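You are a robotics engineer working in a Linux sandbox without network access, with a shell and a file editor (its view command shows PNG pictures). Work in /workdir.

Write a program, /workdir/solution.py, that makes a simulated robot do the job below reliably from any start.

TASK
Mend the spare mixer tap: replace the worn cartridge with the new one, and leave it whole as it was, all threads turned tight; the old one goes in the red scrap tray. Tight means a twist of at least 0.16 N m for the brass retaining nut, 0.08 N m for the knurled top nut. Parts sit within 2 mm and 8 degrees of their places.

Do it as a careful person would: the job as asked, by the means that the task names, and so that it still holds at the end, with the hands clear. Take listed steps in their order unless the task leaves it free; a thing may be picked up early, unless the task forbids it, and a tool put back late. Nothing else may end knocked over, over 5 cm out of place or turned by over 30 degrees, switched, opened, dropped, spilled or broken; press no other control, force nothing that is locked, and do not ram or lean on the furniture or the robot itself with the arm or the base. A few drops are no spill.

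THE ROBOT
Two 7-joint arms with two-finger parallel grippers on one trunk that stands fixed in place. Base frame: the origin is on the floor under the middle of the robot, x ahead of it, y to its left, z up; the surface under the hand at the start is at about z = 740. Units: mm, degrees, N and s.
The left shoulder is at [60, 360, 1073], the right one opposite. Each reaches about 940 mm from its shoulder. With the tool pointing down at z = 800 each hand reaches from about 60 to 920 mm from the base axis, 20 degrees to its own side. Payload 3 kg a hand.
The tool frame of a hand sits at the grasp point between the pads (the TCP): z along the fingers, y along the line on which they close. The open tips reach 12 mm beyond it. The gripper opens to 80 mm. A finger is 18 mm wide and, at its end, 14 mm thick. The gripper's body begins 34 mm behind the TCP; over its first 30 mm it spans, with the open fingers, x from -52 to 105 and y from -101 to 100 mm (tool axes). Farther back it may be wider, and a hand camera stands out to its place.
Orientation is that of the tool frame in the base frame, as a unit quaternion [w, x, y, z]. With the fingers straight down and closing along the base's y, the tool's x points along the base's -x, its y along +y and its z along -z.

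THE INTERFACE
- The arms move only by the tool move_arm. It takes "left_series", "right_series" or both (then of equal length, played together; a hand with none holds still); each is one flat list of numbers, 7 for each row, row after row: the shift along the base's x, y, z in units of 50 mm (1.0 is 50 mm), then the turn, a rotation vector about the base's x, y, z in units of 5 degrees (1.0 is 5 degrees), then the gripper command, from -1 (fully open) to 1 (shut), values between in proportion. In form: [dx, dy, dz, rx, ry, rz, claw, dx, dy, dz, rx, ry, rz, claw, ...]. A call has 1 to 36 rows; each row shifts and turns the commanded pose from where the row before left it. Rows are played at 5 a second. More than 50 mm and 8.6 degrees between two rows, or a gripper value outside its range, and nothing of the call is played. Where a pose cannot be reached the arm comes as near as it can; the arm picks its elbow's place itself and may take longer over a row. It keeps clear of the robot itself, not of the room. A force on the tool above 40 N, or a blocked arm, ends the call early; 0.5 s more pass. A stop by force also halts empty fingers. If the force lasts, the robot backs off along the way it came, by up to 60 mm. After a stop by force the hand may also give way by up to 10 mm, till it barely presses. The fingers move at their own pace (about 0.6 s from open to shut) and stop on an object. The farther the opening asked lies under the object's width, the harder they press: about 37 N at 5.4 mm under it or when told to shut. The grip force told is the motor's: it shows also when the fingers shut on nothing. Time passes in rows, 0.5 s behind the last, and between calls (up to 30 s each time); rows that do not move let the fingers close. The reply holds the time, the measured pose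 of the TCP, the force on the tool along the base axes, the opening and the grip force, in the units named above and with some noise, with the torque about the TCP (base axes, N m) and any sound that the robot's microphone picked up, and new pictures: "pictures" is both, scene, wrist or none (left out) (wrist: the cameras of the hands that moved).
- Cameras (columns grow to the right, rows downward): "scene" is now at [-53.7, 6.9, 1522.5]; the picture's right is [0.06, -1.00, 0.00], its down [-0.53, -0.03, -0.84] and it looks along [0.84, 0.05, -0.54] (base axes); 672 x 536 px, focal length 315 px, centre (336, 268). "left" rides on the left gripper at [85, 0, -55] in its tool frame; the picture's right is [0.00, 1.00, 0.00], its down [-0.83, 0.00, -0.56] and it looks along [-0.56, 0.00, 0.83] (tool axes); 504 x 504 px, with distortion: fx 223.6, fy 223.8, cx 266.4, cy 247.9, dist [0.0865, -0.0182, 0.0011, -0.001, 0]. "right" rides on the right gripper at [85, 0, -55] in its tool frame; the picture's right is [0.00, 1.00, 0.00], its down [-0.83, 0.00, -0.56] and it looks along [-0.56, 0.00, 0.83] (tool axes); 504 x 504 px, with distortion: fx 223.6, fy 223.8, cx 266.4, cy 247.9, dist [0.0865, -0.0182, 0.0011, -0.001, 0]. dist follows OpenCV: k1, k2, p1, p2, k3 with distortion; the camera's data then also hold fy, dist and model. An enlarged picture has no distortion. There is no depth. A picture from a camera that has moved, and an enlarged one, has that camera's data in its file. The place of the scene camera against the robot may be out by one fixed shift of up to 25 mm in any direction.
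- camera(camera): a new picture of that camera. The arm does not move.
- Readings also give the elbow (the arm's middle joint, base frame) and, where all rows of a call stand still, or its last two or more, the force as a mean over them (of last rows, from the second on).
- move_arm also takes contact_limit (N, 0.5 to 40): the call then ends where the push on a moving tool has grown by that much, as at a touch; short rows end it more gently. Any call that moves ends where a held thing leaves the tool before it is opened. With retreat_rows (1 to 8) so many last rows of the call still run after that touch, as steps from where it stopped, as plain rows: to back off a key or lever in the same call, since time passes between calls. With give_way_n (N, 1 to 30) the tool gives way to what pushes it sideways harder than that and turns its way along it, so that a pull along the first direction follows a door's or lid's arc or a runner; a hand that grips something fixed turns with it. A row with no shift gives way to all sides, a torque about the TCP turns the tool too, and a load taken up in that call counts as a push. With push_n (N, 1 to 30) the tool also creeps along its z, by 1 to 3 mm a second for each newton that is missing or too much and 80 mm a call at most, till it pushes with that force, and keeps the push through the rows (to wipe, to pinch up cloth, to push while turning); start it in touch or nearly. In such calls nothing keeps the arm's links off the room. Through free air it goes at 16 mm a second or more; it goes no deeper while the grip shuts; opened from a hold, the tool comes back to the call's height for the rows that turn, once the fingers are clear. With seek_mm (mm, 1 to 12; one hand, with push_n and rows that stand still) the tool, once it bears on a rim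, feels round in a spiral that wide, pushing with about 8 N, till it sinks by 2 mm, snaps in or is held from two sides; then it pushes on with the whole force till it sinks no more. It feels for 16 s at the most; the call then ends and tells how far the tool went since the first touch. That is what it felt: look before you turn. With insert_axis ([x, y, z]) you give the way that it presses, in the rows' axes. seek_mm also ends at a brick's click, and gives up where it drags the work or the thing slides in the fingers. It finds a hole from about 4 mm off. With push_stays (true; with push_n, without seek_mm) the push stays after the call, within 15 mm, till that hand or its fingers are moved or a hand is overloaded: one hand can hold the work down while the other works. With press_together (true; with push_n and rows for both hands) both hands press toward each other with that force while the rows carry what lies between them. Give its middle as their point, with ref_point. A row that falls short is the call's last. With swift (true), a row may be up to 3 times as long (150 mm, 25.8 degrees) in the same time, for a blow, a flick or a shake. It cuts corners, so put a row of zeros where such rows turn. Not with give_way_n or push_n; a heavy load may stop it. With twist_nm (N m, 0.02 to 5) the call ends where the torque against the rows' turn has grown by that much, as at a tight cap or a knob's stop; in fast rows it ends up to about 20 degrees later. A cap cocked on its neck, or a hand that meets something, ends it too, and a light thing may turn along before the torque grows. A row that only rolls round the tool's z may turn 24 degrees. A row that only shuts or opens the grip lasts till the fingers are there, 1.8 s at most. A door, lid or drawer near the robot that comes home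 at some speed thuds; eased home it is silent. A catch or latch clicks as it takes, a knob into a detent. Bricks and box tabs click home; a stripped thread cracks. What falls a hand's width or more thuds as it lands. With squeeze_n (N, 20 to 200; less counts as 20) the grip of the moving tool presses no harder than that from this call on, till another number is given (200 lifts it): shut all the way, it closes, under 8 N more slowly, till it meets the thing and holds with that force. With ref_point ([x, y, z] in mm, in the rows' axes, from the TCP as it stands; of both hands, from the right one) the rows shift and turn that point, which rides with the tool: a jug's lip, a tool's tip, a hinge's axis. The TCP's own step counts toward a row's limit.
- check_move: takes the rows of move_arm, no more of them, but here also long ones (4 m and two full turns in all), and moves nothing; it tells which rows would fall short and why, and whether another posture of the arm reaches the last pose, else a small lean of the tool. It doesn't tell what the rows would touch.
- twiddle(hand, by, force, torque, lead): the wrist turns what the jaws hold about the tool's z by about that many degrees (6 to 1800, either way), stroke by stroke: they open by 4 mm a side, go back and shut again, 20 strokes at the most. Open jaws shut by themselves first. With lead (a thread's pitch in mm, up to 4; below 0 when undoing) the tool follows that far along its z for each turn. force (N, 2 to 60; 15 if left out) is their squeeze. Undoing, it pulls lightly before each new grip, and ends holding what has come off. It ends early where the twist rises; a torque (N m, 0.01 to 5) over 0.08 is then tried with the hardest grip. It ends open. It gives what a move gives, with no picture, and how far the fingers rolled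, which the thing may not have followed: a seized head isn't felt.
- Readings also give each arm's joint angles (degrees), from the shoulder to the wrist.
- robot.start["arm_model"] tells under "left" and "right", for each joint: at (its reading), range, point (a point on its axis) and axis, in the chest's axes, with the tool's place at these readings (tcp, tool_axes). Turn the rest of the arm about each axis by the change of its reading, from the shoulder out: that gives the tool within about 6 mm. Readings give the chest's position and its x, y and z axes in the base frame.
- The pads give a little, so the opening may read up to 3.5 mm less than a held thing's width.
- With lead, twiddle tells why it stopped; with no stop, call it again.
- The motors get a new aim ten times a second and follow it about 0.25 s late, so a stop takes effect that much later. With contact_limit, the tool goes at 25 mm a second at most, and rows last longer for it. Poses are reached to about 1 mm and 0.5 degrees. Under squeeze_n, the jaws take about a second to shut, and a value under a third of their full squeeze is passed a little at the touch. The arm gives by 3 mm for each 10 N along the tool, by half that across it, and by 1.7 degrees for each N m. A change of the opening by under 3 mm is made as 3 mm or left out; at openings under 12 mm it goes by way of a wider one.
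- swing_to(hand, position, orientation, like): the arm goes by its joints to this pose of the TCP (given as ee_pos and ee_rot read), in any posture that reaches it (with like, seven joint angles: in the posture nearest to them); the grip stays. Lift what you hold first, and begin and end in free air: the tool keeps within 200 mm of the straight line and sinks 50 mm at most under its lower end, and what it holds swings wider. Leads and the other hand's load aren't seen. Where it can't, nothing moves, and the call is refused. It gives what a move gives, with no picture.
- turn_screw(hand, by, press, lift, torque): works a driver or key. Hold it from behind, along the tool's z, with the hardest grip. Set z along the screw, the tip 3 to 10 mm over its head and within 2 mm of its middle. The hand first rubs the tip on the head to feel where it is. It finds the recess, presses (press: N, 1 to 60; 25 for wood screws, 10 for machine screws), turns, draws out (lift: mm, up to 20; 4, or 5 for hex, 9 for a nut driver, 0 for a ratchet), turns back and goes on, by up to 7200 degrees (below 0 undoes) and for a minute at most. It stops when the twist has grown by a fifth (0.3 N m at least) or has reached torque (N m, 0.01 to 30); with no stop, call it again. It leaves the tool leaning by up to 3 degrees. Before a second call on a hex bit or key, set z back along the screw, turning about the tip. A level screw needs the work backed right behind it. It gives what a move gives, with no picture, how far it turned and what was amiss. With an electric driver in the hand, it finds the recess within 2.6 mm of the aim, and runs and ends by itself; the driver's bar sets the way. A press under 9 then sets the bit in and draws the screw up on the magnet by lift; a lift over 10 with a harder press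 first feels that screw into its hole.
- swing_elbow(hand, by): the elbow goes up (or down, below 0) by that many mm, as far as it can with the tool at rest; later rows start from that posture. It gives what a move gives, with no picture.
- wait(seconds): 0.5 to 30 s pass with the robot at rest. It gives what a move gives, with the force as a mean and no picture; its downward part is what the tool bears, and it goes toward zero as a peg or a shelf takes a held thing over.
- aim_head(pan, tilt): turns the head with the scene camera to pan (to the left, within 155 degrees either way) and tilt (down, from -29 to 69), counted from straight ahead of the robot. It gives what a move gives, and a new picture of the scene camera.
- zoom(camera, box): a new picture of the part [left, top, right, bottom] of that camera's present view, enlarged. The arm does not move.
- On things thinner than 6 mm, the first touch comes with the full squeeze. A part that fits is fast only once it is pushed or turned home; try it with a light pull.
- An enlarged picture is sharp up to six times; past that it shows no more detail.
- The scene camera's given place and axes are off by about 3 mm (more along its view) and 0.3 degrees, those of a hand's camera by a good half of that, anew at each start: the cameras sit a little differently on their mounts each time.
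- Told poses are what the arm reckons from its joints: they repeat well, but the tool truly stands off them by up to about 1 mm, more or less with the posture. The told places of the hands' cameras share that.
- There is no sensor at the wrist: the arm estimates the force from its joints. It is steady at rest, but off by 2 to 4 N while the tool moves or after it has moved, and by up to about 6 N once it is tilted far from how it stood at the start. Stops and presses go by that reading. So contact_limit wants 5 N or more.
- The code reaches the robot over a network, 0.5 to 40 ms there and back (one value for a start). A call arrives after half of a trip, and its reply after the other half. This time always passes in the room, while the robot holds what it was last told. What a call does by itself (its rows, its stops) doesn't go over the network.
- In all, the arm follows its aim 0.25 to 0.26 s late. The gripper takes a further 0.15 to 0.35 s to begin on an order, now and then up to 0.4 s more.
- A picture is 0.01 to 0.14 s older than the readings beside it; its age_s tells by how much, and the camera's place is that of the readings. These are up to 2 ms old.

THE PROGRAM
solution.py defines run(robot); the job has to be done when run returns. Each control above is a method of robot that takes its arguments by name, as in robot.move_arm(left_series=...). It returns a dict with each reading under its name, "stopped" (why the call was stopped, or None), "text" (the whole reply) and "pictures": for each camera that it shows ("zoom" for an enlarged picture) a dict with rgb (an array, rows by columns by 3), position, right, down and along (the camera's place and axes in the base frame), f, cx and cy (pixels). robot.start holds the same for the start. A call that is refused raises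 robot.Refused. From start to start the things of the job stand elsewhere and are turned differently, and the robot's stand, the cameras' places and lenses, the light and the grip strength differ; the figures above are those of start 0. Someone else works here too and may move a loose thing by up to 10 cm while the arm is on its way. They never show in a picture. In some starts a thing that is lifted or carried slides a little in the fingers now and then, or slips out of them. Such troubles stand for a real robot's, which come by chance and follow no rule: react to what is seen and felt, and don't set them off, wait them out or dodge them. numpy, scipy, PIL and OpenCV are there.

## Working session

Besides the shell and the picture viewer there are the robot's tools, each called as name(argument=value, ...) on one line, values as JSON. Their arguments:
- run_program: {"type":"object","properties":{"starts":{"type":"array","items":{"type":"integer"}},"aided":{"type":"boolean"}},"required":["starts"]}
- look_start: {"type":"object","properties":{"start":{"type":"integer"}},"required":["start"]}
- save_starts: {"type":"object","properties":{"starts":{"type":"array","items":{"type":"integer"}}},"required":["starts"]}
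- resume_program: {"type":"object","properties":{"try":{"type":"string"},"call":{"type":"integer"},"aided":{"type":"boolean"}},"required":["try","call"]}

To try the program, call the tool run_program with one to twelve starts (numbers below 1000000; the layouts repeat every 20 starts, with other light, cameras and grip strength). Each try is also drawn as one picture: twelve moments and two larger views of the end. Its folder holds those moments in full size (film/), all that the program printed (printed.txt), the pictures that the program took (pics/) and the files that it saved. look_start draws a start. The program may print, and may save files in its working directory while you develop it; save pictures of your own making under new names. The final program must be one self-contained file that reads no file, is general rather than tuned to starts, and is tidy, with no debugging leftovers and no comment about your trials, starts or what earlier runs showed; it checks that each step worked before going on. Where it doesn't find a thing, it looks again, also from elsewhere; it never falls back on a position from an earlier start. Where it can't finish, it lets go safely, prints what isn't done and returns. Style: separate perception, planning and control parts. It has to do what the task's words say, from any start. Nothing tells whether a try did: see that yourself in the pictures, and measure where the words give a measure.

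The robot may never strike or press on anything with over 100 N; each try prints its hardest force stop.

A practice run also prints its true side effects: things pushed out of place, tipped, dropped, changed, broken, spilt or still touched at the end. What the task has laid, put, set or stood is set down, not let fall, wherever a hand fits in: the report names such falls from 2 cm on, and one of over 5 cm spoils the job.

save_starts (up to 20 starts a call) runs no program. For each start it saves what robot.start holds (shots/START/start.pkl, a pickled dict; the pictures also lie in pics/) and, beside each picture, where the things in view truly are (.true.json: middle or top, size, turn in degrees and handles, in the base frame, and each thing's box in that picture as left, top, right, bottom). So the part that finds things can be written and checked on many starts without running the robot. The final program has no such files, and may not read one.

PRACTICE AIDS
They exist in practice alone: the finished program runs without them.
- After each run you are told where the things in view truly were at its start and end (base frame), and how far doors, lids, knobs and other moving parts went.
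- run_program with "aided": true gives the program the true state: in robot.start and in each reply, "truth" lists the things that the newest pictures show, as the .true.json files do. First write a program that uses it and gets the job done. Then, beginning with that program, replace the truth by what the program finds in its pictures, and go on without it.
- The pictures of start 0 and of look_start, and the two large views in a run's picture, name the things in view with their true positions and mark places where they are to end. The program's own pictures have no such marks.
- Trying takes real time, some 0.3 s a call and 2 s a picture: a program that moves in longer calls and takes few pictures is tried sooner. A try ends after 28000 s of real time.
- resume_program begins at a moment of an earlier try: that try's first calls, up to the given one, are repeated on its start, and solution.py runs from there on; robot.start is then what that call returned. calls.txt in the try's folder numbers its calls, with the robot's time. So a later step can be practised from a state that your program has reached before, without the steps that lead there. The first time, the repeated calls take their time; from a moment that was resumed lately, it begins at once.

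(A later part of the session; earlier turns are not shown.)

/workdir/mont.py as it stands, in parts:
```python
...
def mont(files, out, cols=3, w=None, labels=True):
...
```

```bash
cd /workdir && cat dev/lib0.py dev/t1.py mont.py last.sh; cat shots/0/pics/000_scene.true.json | head -150
```

```text
import numpy as np, json, pickle, time
import cv2
from scipy.spatial.transform import Rotation as Rot
np.set_printoptions(precision=2, suppress=True, linewidth=160)
DOWN = Rot.from_quat([0,1,0,0])
def down(yaw=0, pitch=0):
    return Rot.from_euler('z',yaw,degrees=True)*Rot.from_euler('y',pitch,degrees=True)*DOWN
class Arm:
    def __init__(s, robot, side):
        s.r=robot; s.side=side; s.last=robot.start
        w=robot.start[side+'_width']
        s.claw = 1 if robot.start[side+'_grip_force']>3 else 1-w/40
        s.cp=s.p; s.cR=s.R
    @property
    def p(s): return np.array(s.last[s.side+'_ee_pos'],float)
    @property
    def R(s):
        q=s.last[s.side+'_ee_rot']; return Rot.from_quat([q[1],q[2],q[3],q[0]])
    @property
    def yaw(s): return (s.R*DOWN.inv()).as_euler('zyx',degrees=True)[0]
    def show(s, tag=''):
        r=s.last; k=s.side
        e=(s.R*DOWN.inv()).as_euler('zyx',degrees=True)
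        extra=[l for l in r['text'].split('\n') if not l.startswith(('left_','right_','clock','chest','head pan','left joints','right joints','stops so'))]
        print(tag,'t',r['clock'],'p',s.p,'e',e,'F',r[k+'_ft_force'],'T',r[k+'_torque'],'w',r[k+'_width'],'g',r[k+'_grip_force'],[e[:150] for e in extra])
    def rows(s, rows, **kw):
        s.last=s.r.move_arm(**{s.side+'_series':[float(x) for r in rows for x in r]},**kw)
        for r in rows:
            s.cp=s.cp+np.array(r[:3])*50; s.cR=Rot.from_rotvec(np.array(r[3:6])*5,degrees=True)*s.cR
        if s.last['stopped'] or 'push_n' in kw:
            d=np.array(rows[0][:3],float)
            if 'push_n' in kw or np.linalg.norm(d)==0: s.cp=s.p; s.cR=s.R
            else:
                d/=np.linalg.norm(d); s.cp=s.cp+d*((s.p-s.cp)@d)
        return s.last
    def go(s, p=None, R=None, width=None, step=45, astep=8, hold=0, tag='go', **kw):
        if width is not None: s.claw=1-width/40
        d=np.zeros(3) if p is None else np.array(p,float)-s.cp
        rv=np.zeros(3) if R is None else (R*s.cR.inv()).as_rotvec(degrees=True)
        n=int(max(1,np.ceil(np.linalg.norm(d)/step),np.ceil(np.linalg.norm(rv)/astep)))
        rows=[list(d/n/50)+list(rv/n/5)+[s.claw]]*n+[[0]*6+[s.claw]]*hold
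        for i in range(0,len(rows),36):
            s.rows(rows[i:i+36],**kw)
            if s.last['stopped']: break
        s.show(tag); return s.last
    def grip(s,width,n=2,**kw):
        s.claw=1-width/40
        s.rows([[0]*6+[s.claw]]*n,**kw); s.show('grip')
    def call(s,name,**kw):
        s.last=getattr(s.r,name)(**kw); s.show(name); return s.last
    def campose(s):
        R=s.R.as_matrix()
        c=s.r.start['pictures'].get(s.side) if s.r.start.get('pictures') else None
        return s.p+R@[85,0,-55], R@[0,1,0], R@[-.827,0,-.5624], R@[-.5624,0,.827]
    def zoom(s, P, half=40):
        o,r,d,a=s.campose(); v=np.array(P)-o
        x,y=v@r/(v@a),v@d/(v@a); r2=x*x+y*y; k=1+.0865*r2-.0182*r2*r2
        u,w=266.4+223.6*x*k,247.9+223.6*y*k
        h=half*223.6/(v@a)
        box=[int(max(0,u-h)),int(max(0,w-h)),int(min(504,u+h)),int(min(504,w+h))]
        z=s.r.zoom(camera=s.side,box=box); print('zoom',box,z['text'])
        return z
def truth(r):
    return {t['name']:t for t in r.get('truth',[])}
def ptruth(r):
    for t in r.get('truth',[]): print('   ',t['name'],t.get('centre',t.get('top')),t.get('size'),t.get('yaw'),t.get('tilt'),t.get('foot_top_z'))
def pt(r,*names):
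    for t in r.get('truth',[]):
        if any(n in t['name'] for n in names): print('   ',t['name'],t.get('centre',t.get('top')),t.get('size'),t.get('yaw'),t.get('tilt'),t.get('foot_top_z'))
def roll(A,deg,dz=0,pre=[],post=[],step=23.5,**kw):
    n=int(np.ceil(abs(deg)/step))
    A.rows(pre+[[0,0,dz/50/n,0,0,deg/n/5,A.claw]]*n+post,**kw); A.show('roll %d'%deg)
def fine(L,p,R=None):
    L.go(p,R,tag='fine0')
    e=p-L.p
    L.go(L.cp+e*0.7,tag='fine1'); L.cp=np.array(p,float)
up=lambda z: np.array([0,0,z])
def sync(L): L.cp=L.p; L.cR=L.R
def run(robot):
    T=truth(robot.start); L=Arm(robot,'left'); R=Arm(robot,'right')
    z0=T['spare mixer tap']['foot_top_z'][0]; yaw=T['spare mixer tap']['yaw']+90
    A=np.array(T['knurled top nut']['centre'][:2]+[z0]); C=np.array(T['new cartridge']['centre'][:2]+[z0])
    def go(*a,**k):
        L.go(*a,**k); print('   ERR',k.get('hold',0),k.get('step',45),L.p-L.cp)
    R.go([620,-250,1050],down(15,-10)); robot.camera(camera='right'); R.go([450,-380,1000],down(0))
    go([680,270,1050],down(0,-10)); robot.camera(camera='left')
    go(A+[-290,130,130],down(0),hold=1)
    robot.camera(camera='left')
    tool=lambda v: L.p+L.R.apply(v)
    L.zoom(tool([0,0,0]),62); L.zoom(tool([0,45,0]),22); L.zoom(tool([0,-45,0]),22)
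    L.grip(40,1); L.zoom(tool([0,0,0]),40)
    L.grip(0,1); L.zoom(tool([0,0,0]),25)
    go(A+[-200,60,230],width=80)
    go(A+[-20,0,230],down(yaw),hold=2); robot.camera(camera='left'); L.zoom(A+up(160),40); L.zoom(A+[-20,0,16],130)
    go(A+[0,0,200],step=10); L.zoom(A+up(165),32)
    roll(L,-90); L.zoom(A+up(165),32)
    roll(L,-90); L.zoom(A+up(165),32)
    roll(L,180); print('   ERR roll',L.p-L.cp)
    go(C+[-30,0,200],hold=2); go(C+[-20,0,120],hold=1); L.zoom(C+up(45),50)
    go(C+[0,0,100],step=10);L.zoom(C+up(50),40)
    roll(L,-90); L.zoom(C+up(50),40)
    roll(L,90);
import sys
from PIL import Image, ImageDraw
def mont(files, out, cols=3, w=None, labels=True):
    ims=[Image.open(f).convert('RGB') if isinstance(f,str) else Image.fromarray(f) for f in files]
    if w: ims=[i.resize((w,int(i.height*w/i.width)),Image.LANCZOS) for i in ims]
    W=max(i.width for i in ims);H=max(i.height for i in ims)
    rows=(len(ims)+cols-1)//cols
    M=Image.new('RGB',(W*cols,H*rows))
    for k,i in enumerate(ims):
        M.paste(i,((k%cols)*W,(k//cols)*H))
        if labels and isinstance(files[k],str): ImageDraw.Draw(M).text(((k%cols)*W+3,(k//cols)*H+3),'/'.join(files[k].split('/')[-3:]),fill=(255,255,0))
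    M.save(out)
if __name__=='__main__':
    mont(sys.argv[4:],sys.argv[1],int(sys.argv[2]),int(sys.argv[3]) or None)
#!/bin/bash
# usage: last.sh [cols] : prints the last run's log and makes a montage
cd /workdir; date; d=$(ls -d runs/* | tail -1); echo $d; cut -c1-${W:-200} $d/printed.txt | grep -v '^zoom'
python3 mont.py tmp/m.png ${1:-4} ${2:-0} $(ls $d/pics/*.png | grep -v 000_ )
tail -1 $d/calls.txt
{"time_s": 0.0, "things": [{"name": "spare mixer tap", "centre": [813.0, 119.0, 803.0], "size": [160.0, 192.0, 128.0], "yaw": -93.0, "tilt": 0, "foot_top_z": [739.0, 867.0], "box": [288, 294, 340, 338]}, {"name": "new cartridge", "centre": [839.0, 378.0, 785.0], "size": [35.0, 35.0, 82.0], "yaw": -93.0, "tilt": 0, "foot_top_z": [744.0, 826.0], "box": [241, 296, 251, 315]}, {"name": "tap lever", "centre": [792.0, 120.0, 897.0], "size": [42.0, 106.0, 23.0], "yaw": -93.0, "tilt": 2, "foot_top_z": [884.0, 910.0], "box": [306, 282, 320, 301]}, {"name": "dome cover", "centre": [824.0, 118.0, 877.0], "size": [49.0, 49.0, 18.0], "yaw": -93.0, "tilt": 0, "foot_top_z": [868.0, 886.0], "box": [307, 288, 321, 297]}, {"name": "knurled top nut", "centre": [824.0, 118.0, 907.0], "size": [23.0, 23.0, 14.0], "yaw": -93.0, "tilt": 0, "foot_top_z": [900.0, 914.0], "box": [310, 280, 317, 287]}, {"name": "red scrap tray", "top": [823.0, -185.0, 743.0], "size": [150.0, 120.0], "yaw": -68.0}]}
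```

```bash
cd /workdir && ls runs/013_start0/pics runs/013_start4 runs/013_start9; python3 mont.py tmp/m.png 4 400 $(ls runs/013_start0/pics/*.png | grep -v 000_ )
```

```text
runs/013_start0/pics:
000_left.json
000_left.png
000_right.json
000_right.png
000_scene.json
000_scene.png
002_right.json
002_right.png
005_left.json
005_left.png
008_left.json
008_left.png
009_zoom.json
009_zoom.png
010_zoom.json
010_zoom.png
011_zoom.json
011_zoom.png
013_zoom.json
013_zoom.png
015_zoom.json
015_zoom.png
019_left.json
019_left.png
020_zoom.json
020_zoom.png
021_zoom.json
021_zoom.png
023_zoom.json
023_zoom.png
025_zoom.json
025_zoom.png
027_zoom.json
027_zoom.png
032_zoom.json
032_zoom.png
034_zoom.json
034_zoom.png
037_zoom.json
037_zoom.png

runs/013_start4:
film
film.png
pics
printed.txt
solution.py

runs/013_start9:
film
film.png
pics
printed.txt
solution.py
```

View /workdir/tmp/m.png

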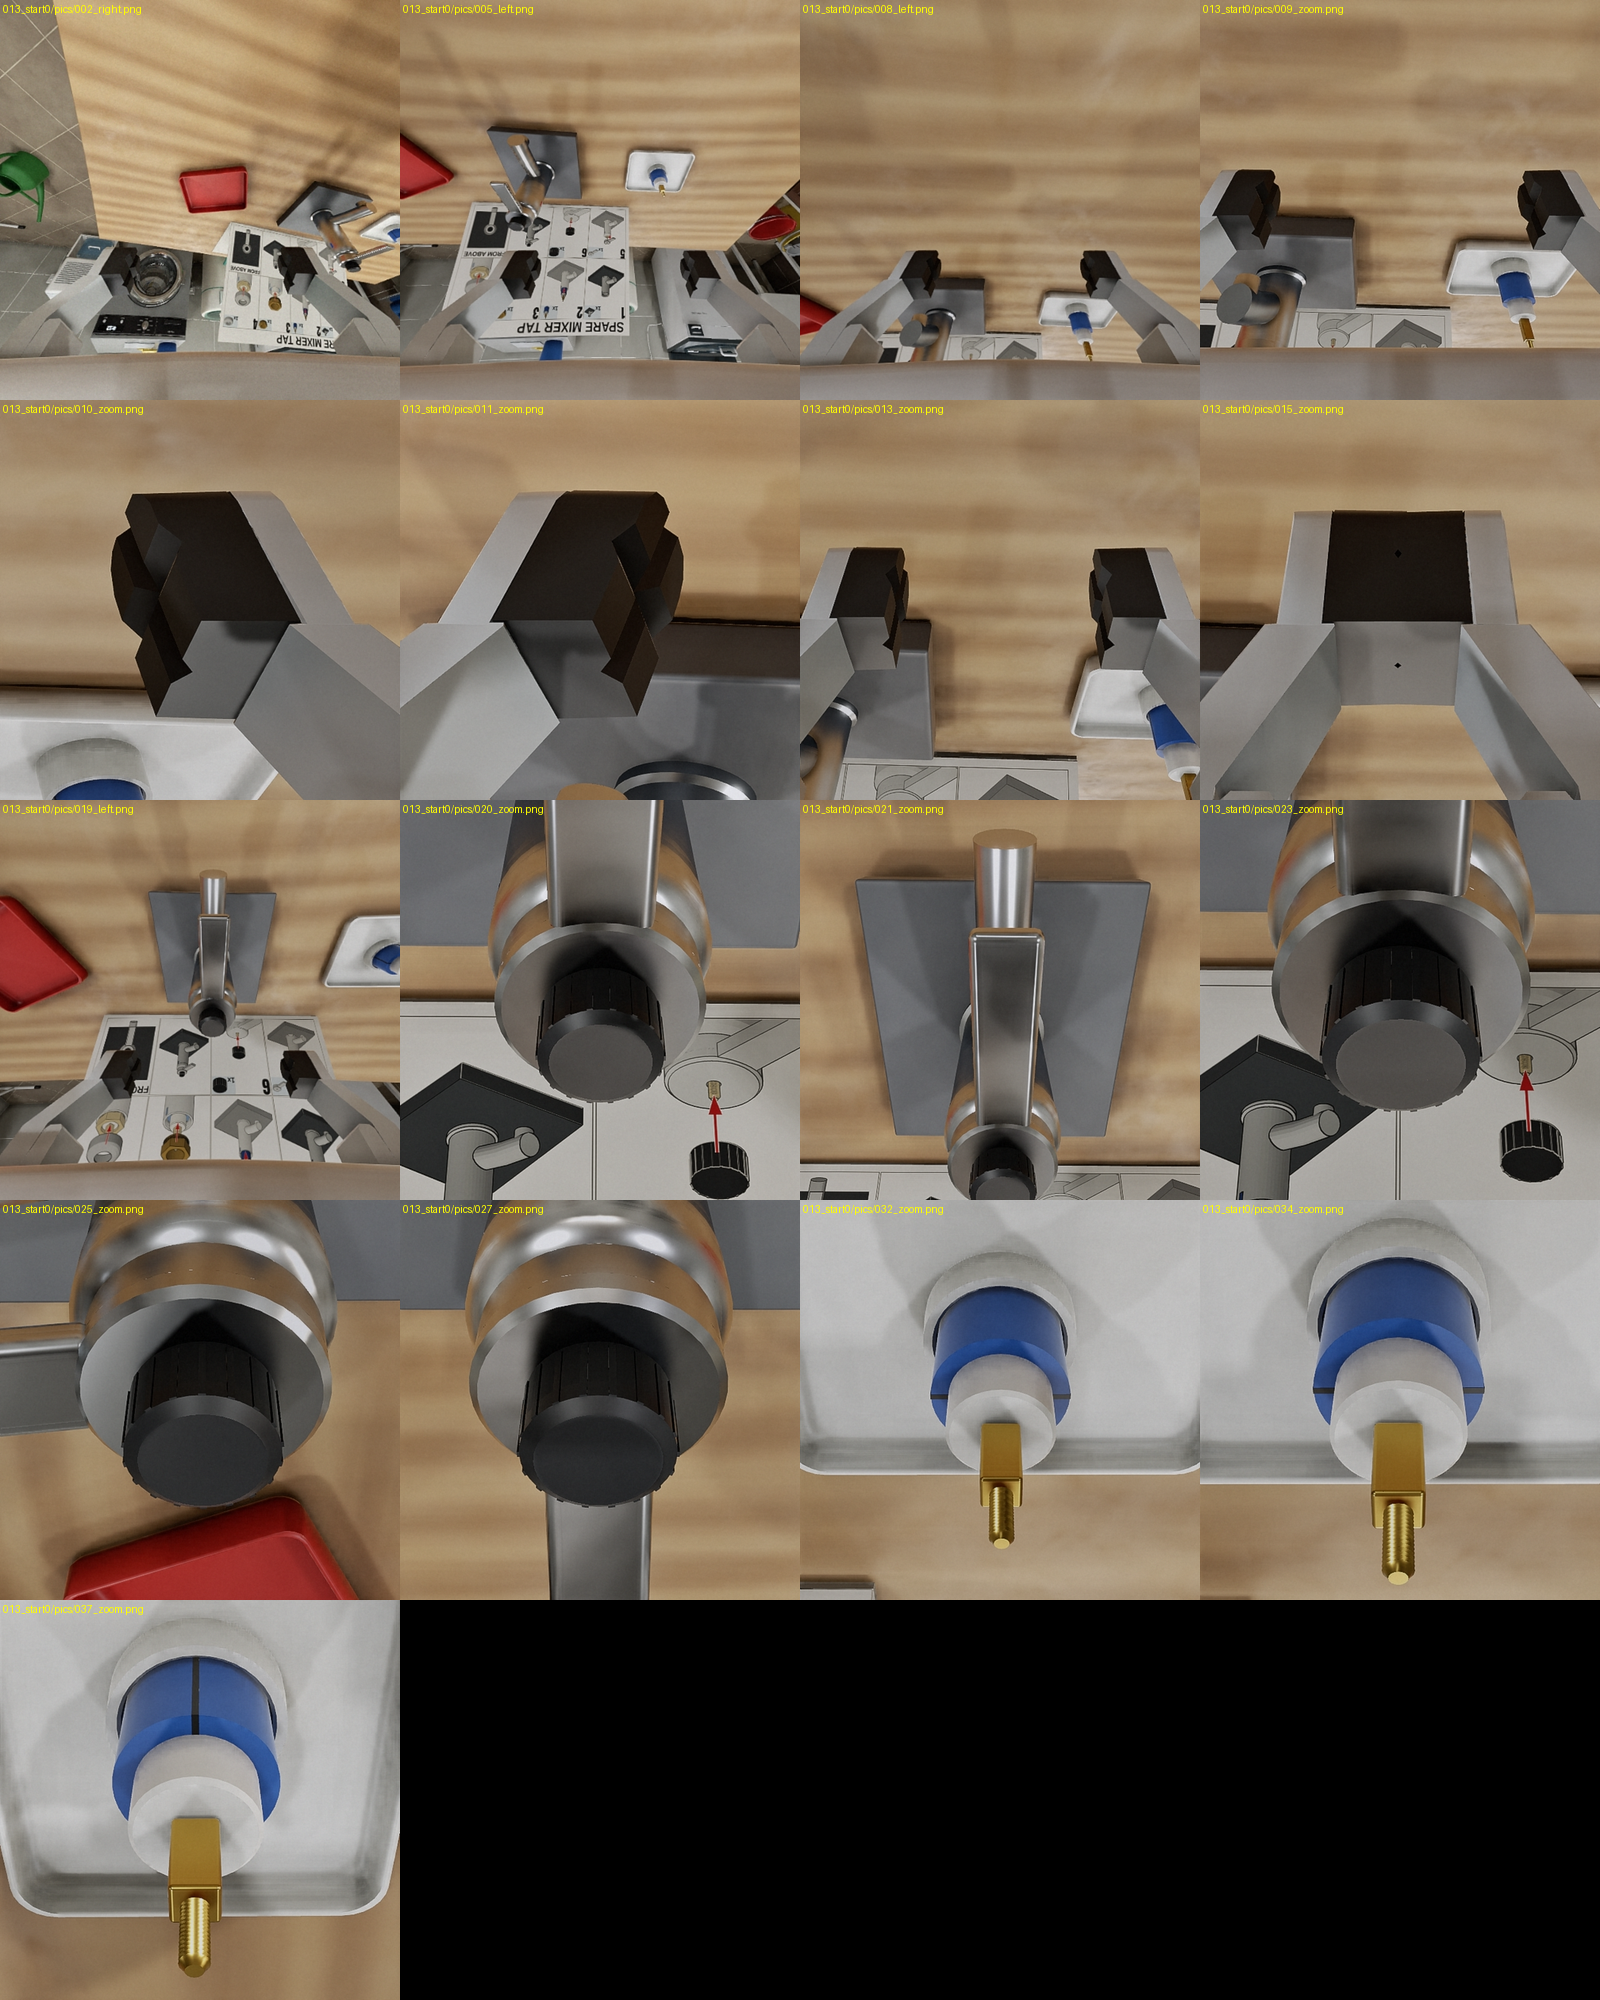

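View /workdir/start0/pics/000_scene.png

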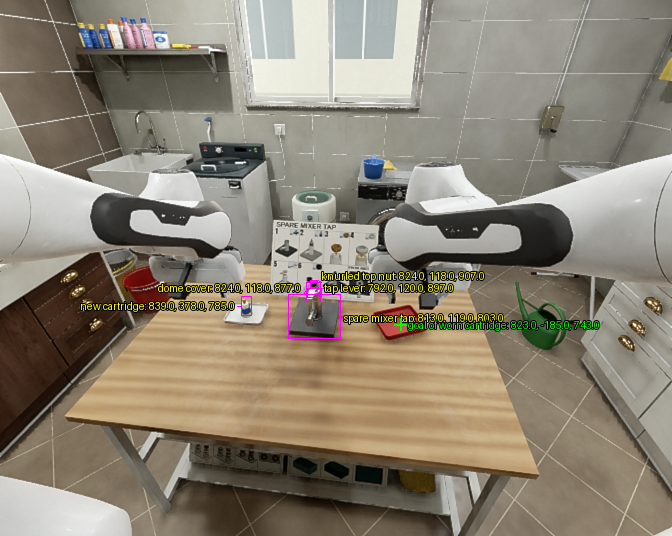

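```bash
cd /workdir && for r in 003 004 005 006 007 008 009 010 011 012; do echo $r $(ls runs/${r}_start0/pics/*.png | xargs -n1 basename | tr '\n' ' '); done; python3 mont.py tmp/m.png 5 340 $(ls runs/006_start0/pics/*zoom.png runs/008_start0/pics/*zoom.png )
```

```text
003 000_left.png 000_right.png 000_scene.png 002_left.png 003_zoom.png 005_zoom.png 009_left.png 010_zoom.png 013_left.png 014_zoom.png 019_scene.png
004 000_left.png 000_right.png 000_scene.png 016_zoom.png 020_zoom.png 023_zoom.png 026_zoom.png
005 027_zoom.png 033_zoom.png 041_zoom.png
006 043_zoom.png 048_zoom.png 055_zoom.png 058_zoom.png 061_zoom.png 064_zoom.png 068_zoom.png 072_zoom.png 075_zoom.png 078_zoom.png 081_zoom.png 085_zoom.png 089_zoom.png 092_zoom.png 094_zoom.png 097_zoom.png
007 112_zoom.png 119_zoom.png 127_zoom.png 135_zoom.png 138_zoom.png 143_zoom.png 146_zoom.png 149_zoom.png 152_zoom.png 160_zoom.png 164_zoom.png 167_zoom.png
008 143_zoom.png 147_zoom.png 150_zoom.png 154_zoom.png 157_zoom.png 164_zoom.png 166_zoom.png 171_zoom.png 176_zoom.png 180_zoom.png 184_zoom.png 186_zoom.png
009 195_zoom.png 200_zoom.png 202_zoom.png 212_zoom.png 226_zoom.png 230_zoom.png 237_zoom.png
010 207_zoom.png 220_zoom.png 224_zoom.png 229_zoom.png 231_zoom.png
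011 233_zoom.png 238_zoom.png 244_zoom.png 249_zoom.png 260_zoom.png 267_zoom.png 274_zoom.png 281_zoom.png 288_zoom.png 296_zoom.png 303_zoom.png 307_zoom.png
012 264_zoom.png 267_zoom.png 271_zoom.png 280_zoom.png 282_zoom.png 285_zoom.png 289_zoom.png 302_zoom.png 306_zoom.png 312_zoom.png 317_zoom.png 323_zoom.png 328_zoom.png 338_zoom.png
```

View /workdir/tmp/m.png

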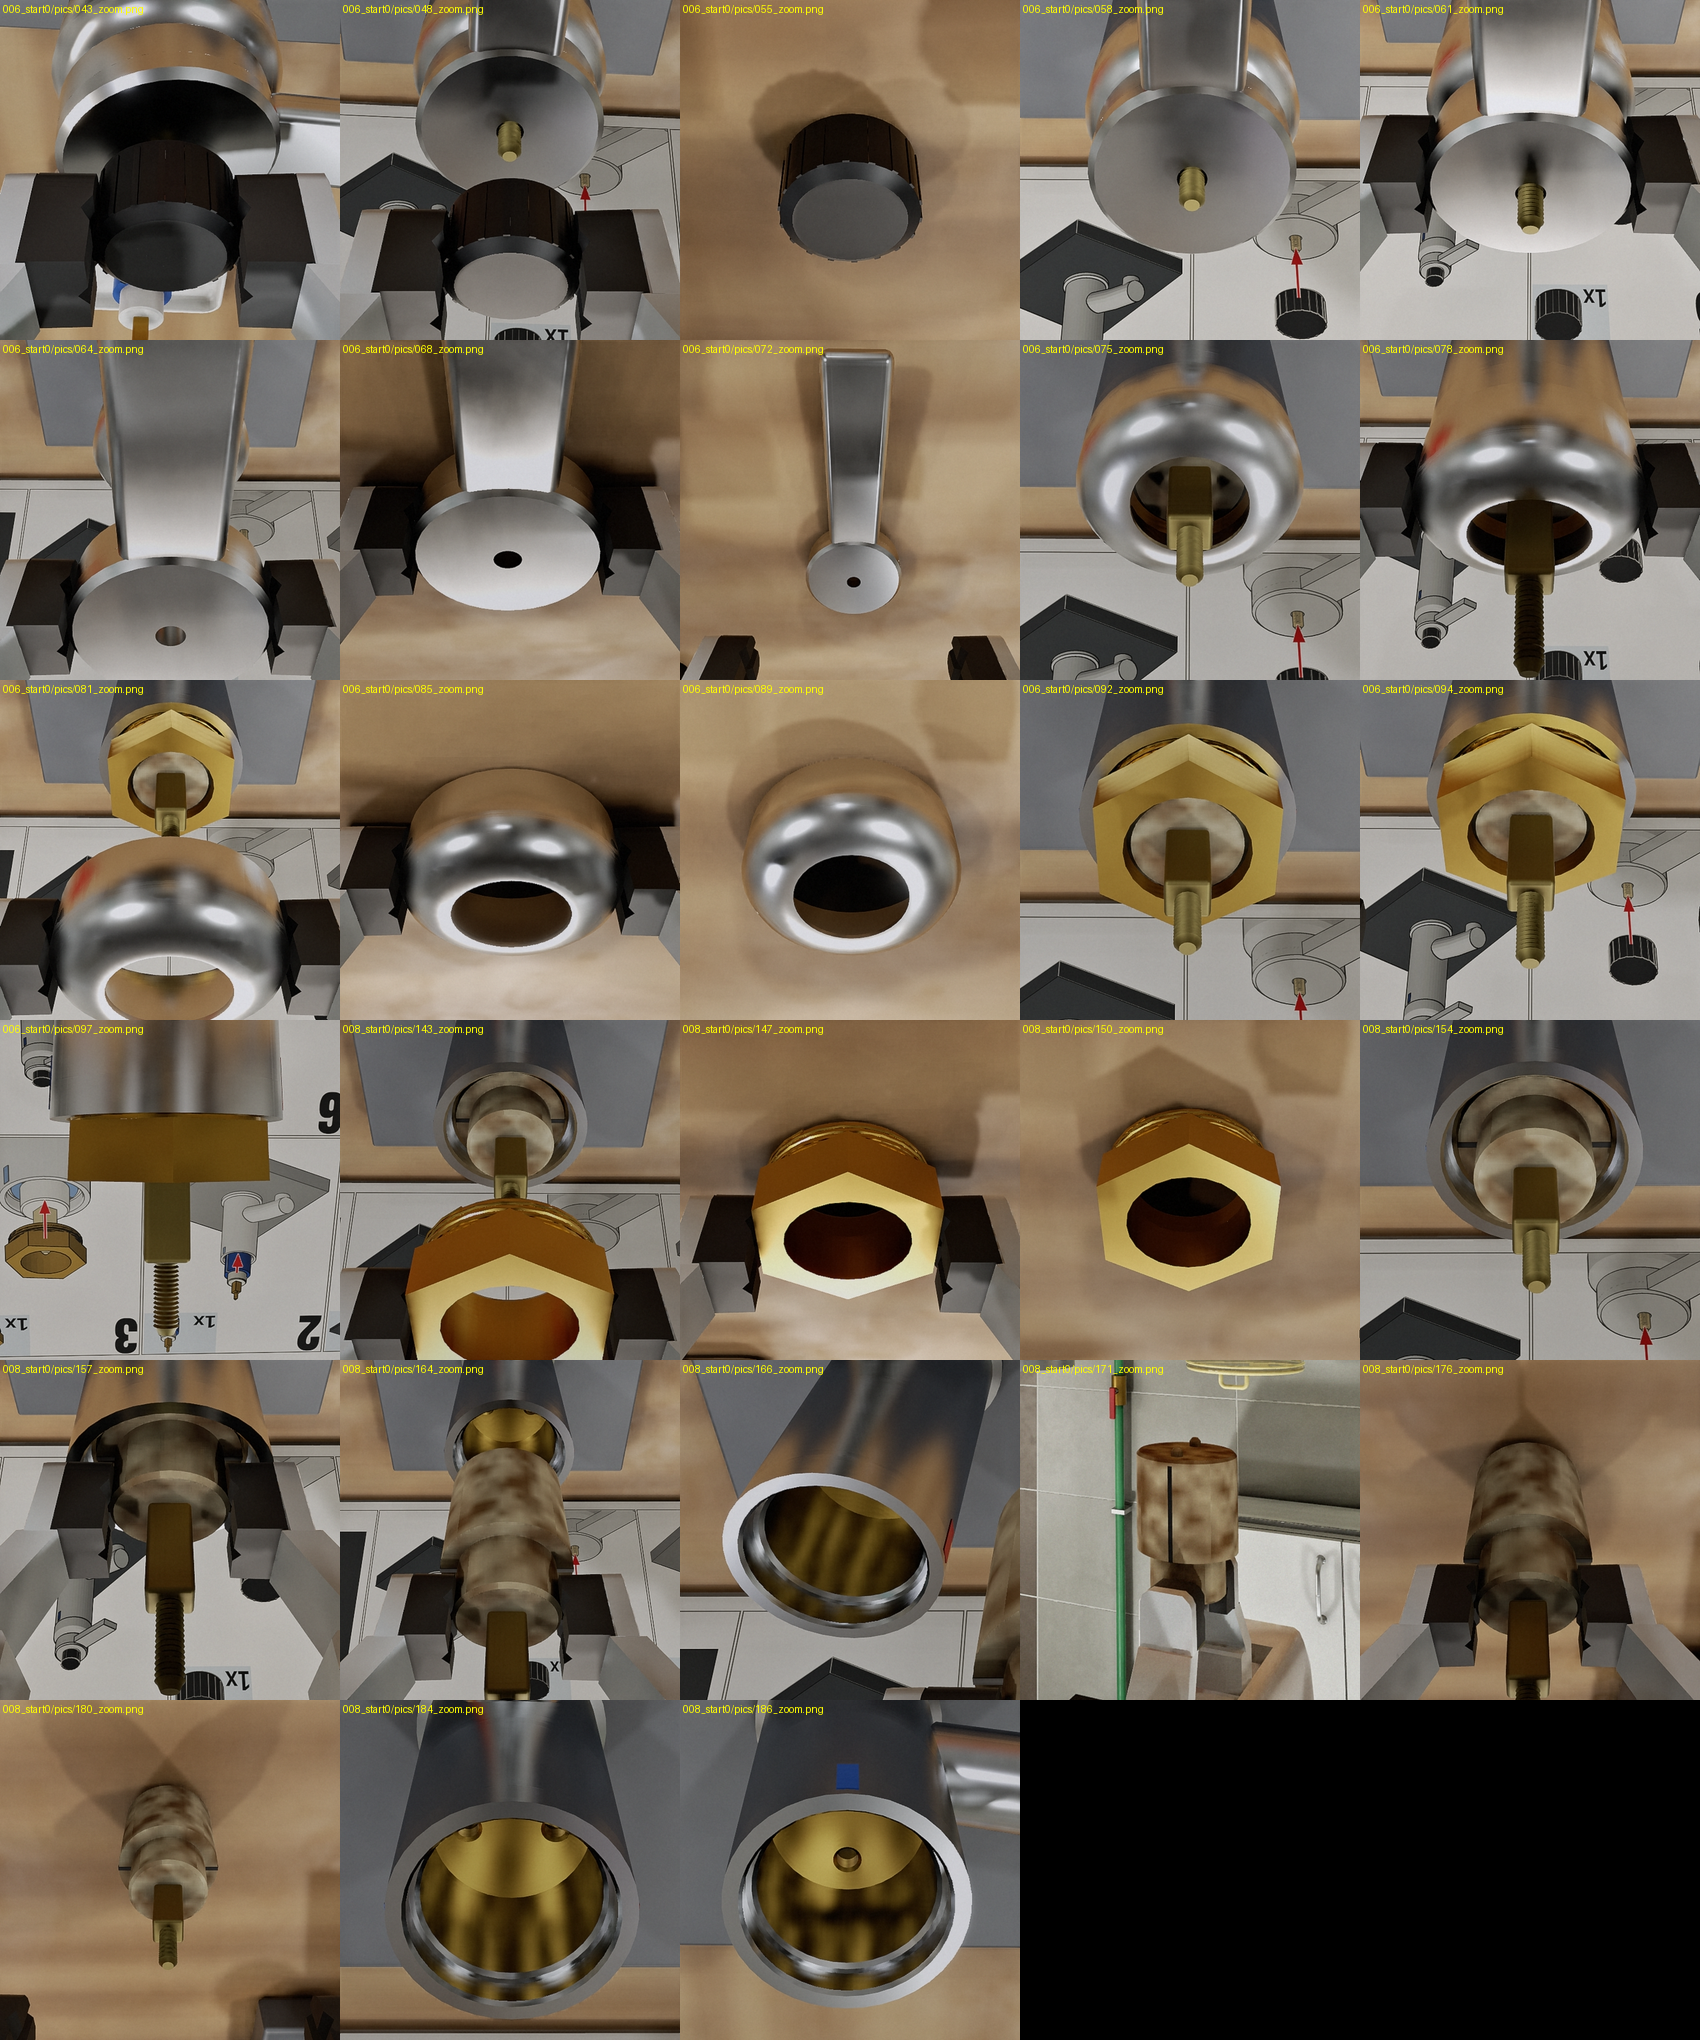

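```bash
cd /workdir && python3 -c "
from PIL import Image
import numpy as np
from mont import mont
fs=['runs/013_start0/pics/010_zoom.png','runs/013_start0/pics/015_zoom.png']
ims=[(255*(np.array(Image.open(f).convert('RGB'))/255.)**0.5).astype('uint8') for f in fs]
mont(ims,'tmp/m.png',2,1008)
"; cat runs/013_start0/pics/010_zoom.json; echo; cut -c1-150 runs/013_start0/printed.txt | head -30
```

```text
{"position": [448.9, 248.5, 923.2], "right": [-0.0005, 1.0, -0.0022], "down": [0.825, 0.0016, 0.5651], "along": [0.5651, -0.0015, -0.825], "f": 1104.5, "cx": -276.7, "cy": -209.0, "age_s": 0.107}
go t 1.4 p [ 619.9 -250.3 1050.5] e [15.1  -9.6   2.67] F [-0.9, 1.8, 0.6] T [-0.24, 0.03, -0.1] w 80.0 g 0.0 []
go t 2.9 p [ 450.1 -380.6  999.6] e [-0.23 -0.11  0.11] F [-1.5, 0.4, 0.1] T [0.0, 0.03, -0.11] w 80.0 g 0.0 []
go t 5.0 p [ 679.9  271.1 1050.2] e [ -0.22 -10.1    0.1 ] F [0.0, 0.2, -0.4] T [0.12, -0.21, 0.27] w 80.0 g 0.1 []
   ERR 0 45 [-0.1  1.1  0.2]
go t 7.7 p [534.4 248.  869. ] e [-0.   -0.23 -0.23] F [-0.4, 1.2, -1.2] T [-0.39, -0.13, 0.23] w 80.0 g 0.1 []
   ERR 1 45 [0.4 0.  0. ]
zoom [117, 195, 415, 492] 1.75 times; it has an f, cx and cy of its own
zoom [325, 292, 430, 398] 4.94 times; it has an f, cx and cy of its own
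zoom [102, 292, 207, 398] 4.94 times; it has an f, cx and cy of its own
grip t 8.8 p [534.4 248.  868.9] e [ 0.11 -0.23 -0.23] F [-0.4, 1.2, -1.2] T [-0.39, -0.13, 0.24] w 40.0 g 0.0 []
zoom [170, 247, 362, 439] 2.66 times; it has an f, cx and cy of its own
grip t 10.0 p [534.4 248.  868.9] e [-0.   -0.23 -0.23] F [-0.4, 1.2, -1.2] T [-0.39, -0.14, 0.24] w 0.0 g 29.0 []
zoom [206, 283, 326, 403] 4.23 times; it has an f, cx and cy of its own
go t 11.3 p [623.9 177.2 968. ] e [0.11 0.34 0.23] F [-0.4, -0.9, -0.7] T [-0.14, -0.19, 0.06] w 80.0 g 0.1 []
   ERR 0 45 [-0.1 -0.8 -1. ]
go t 13.3 p [804.2 118.  968.5] e [-2.86  0.   -0.  ] F [0.2, -0.9, -1.6] T [-0.09, -0.04, 0.19] w 80.0 g 0.1 []
   ERR 2 45 [ 0.2  0.  -0.5]
zoom [212, 215, 323, 326] 4.57 times; it has an f, cx and cy of its own
zoom [158, 72, 374, 288] 2.38 times; it has an f, cx and cy of its own
go t 14.7 p [824.1 118.  939.3] e [-2.86  0.   -0.  ] F [-0.8, 0.3, 0.5] T [-0.04, -0.03, 0.3] w 80.0 g 0.1 []
   ERR 0 10 [0.1 0.  0.3]
zoom [207, 225, 324, 341] 4.33 times; it has an f, cx and cy of its own
roll -90 t 16.0 p [824.9 117.6 939.8] e [-93.49  -0.16  -0.  ] F [0.4, -0.7, -0.7] T [-0.11, -0.03, 0.56] w 80.0 g 0.1 []
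zoom [206, 224, 322, 340] 4.37 times; it has an f, cx and cy of its own
roll -90 t 17.4 p [824.3 118.  939. ] e [176.68  -0.11  -0.12] F [-0.3, 0.6, -1.5] T [-0.02, -0.18, 0.16] w 80.0 g 0.0 []
zoom [207, 226, 324, 342] 4.33 times; it has an f, cx and cy of its own
roll 180 t 19.5 p [824.3 117.5 939.4] e [-2.64 -0.11 -0.12] F [0.4, 0.6, 0.5] T [-0.07, 0.01, 0.29] w 80.0 g 0.1 []
   ERR roll [ 0.3 -0.5  0.4]
go t 21.7 p [809.6 377.6 939.1] e [-2.98 -0.11 -0.12] F [-0.6, -0.1, 0.3] T [0.06, -0.29, 0.23] w 80.0 g 0.1 []
   ERR 2 45 [ 0.6 -0.4  0.1]
```

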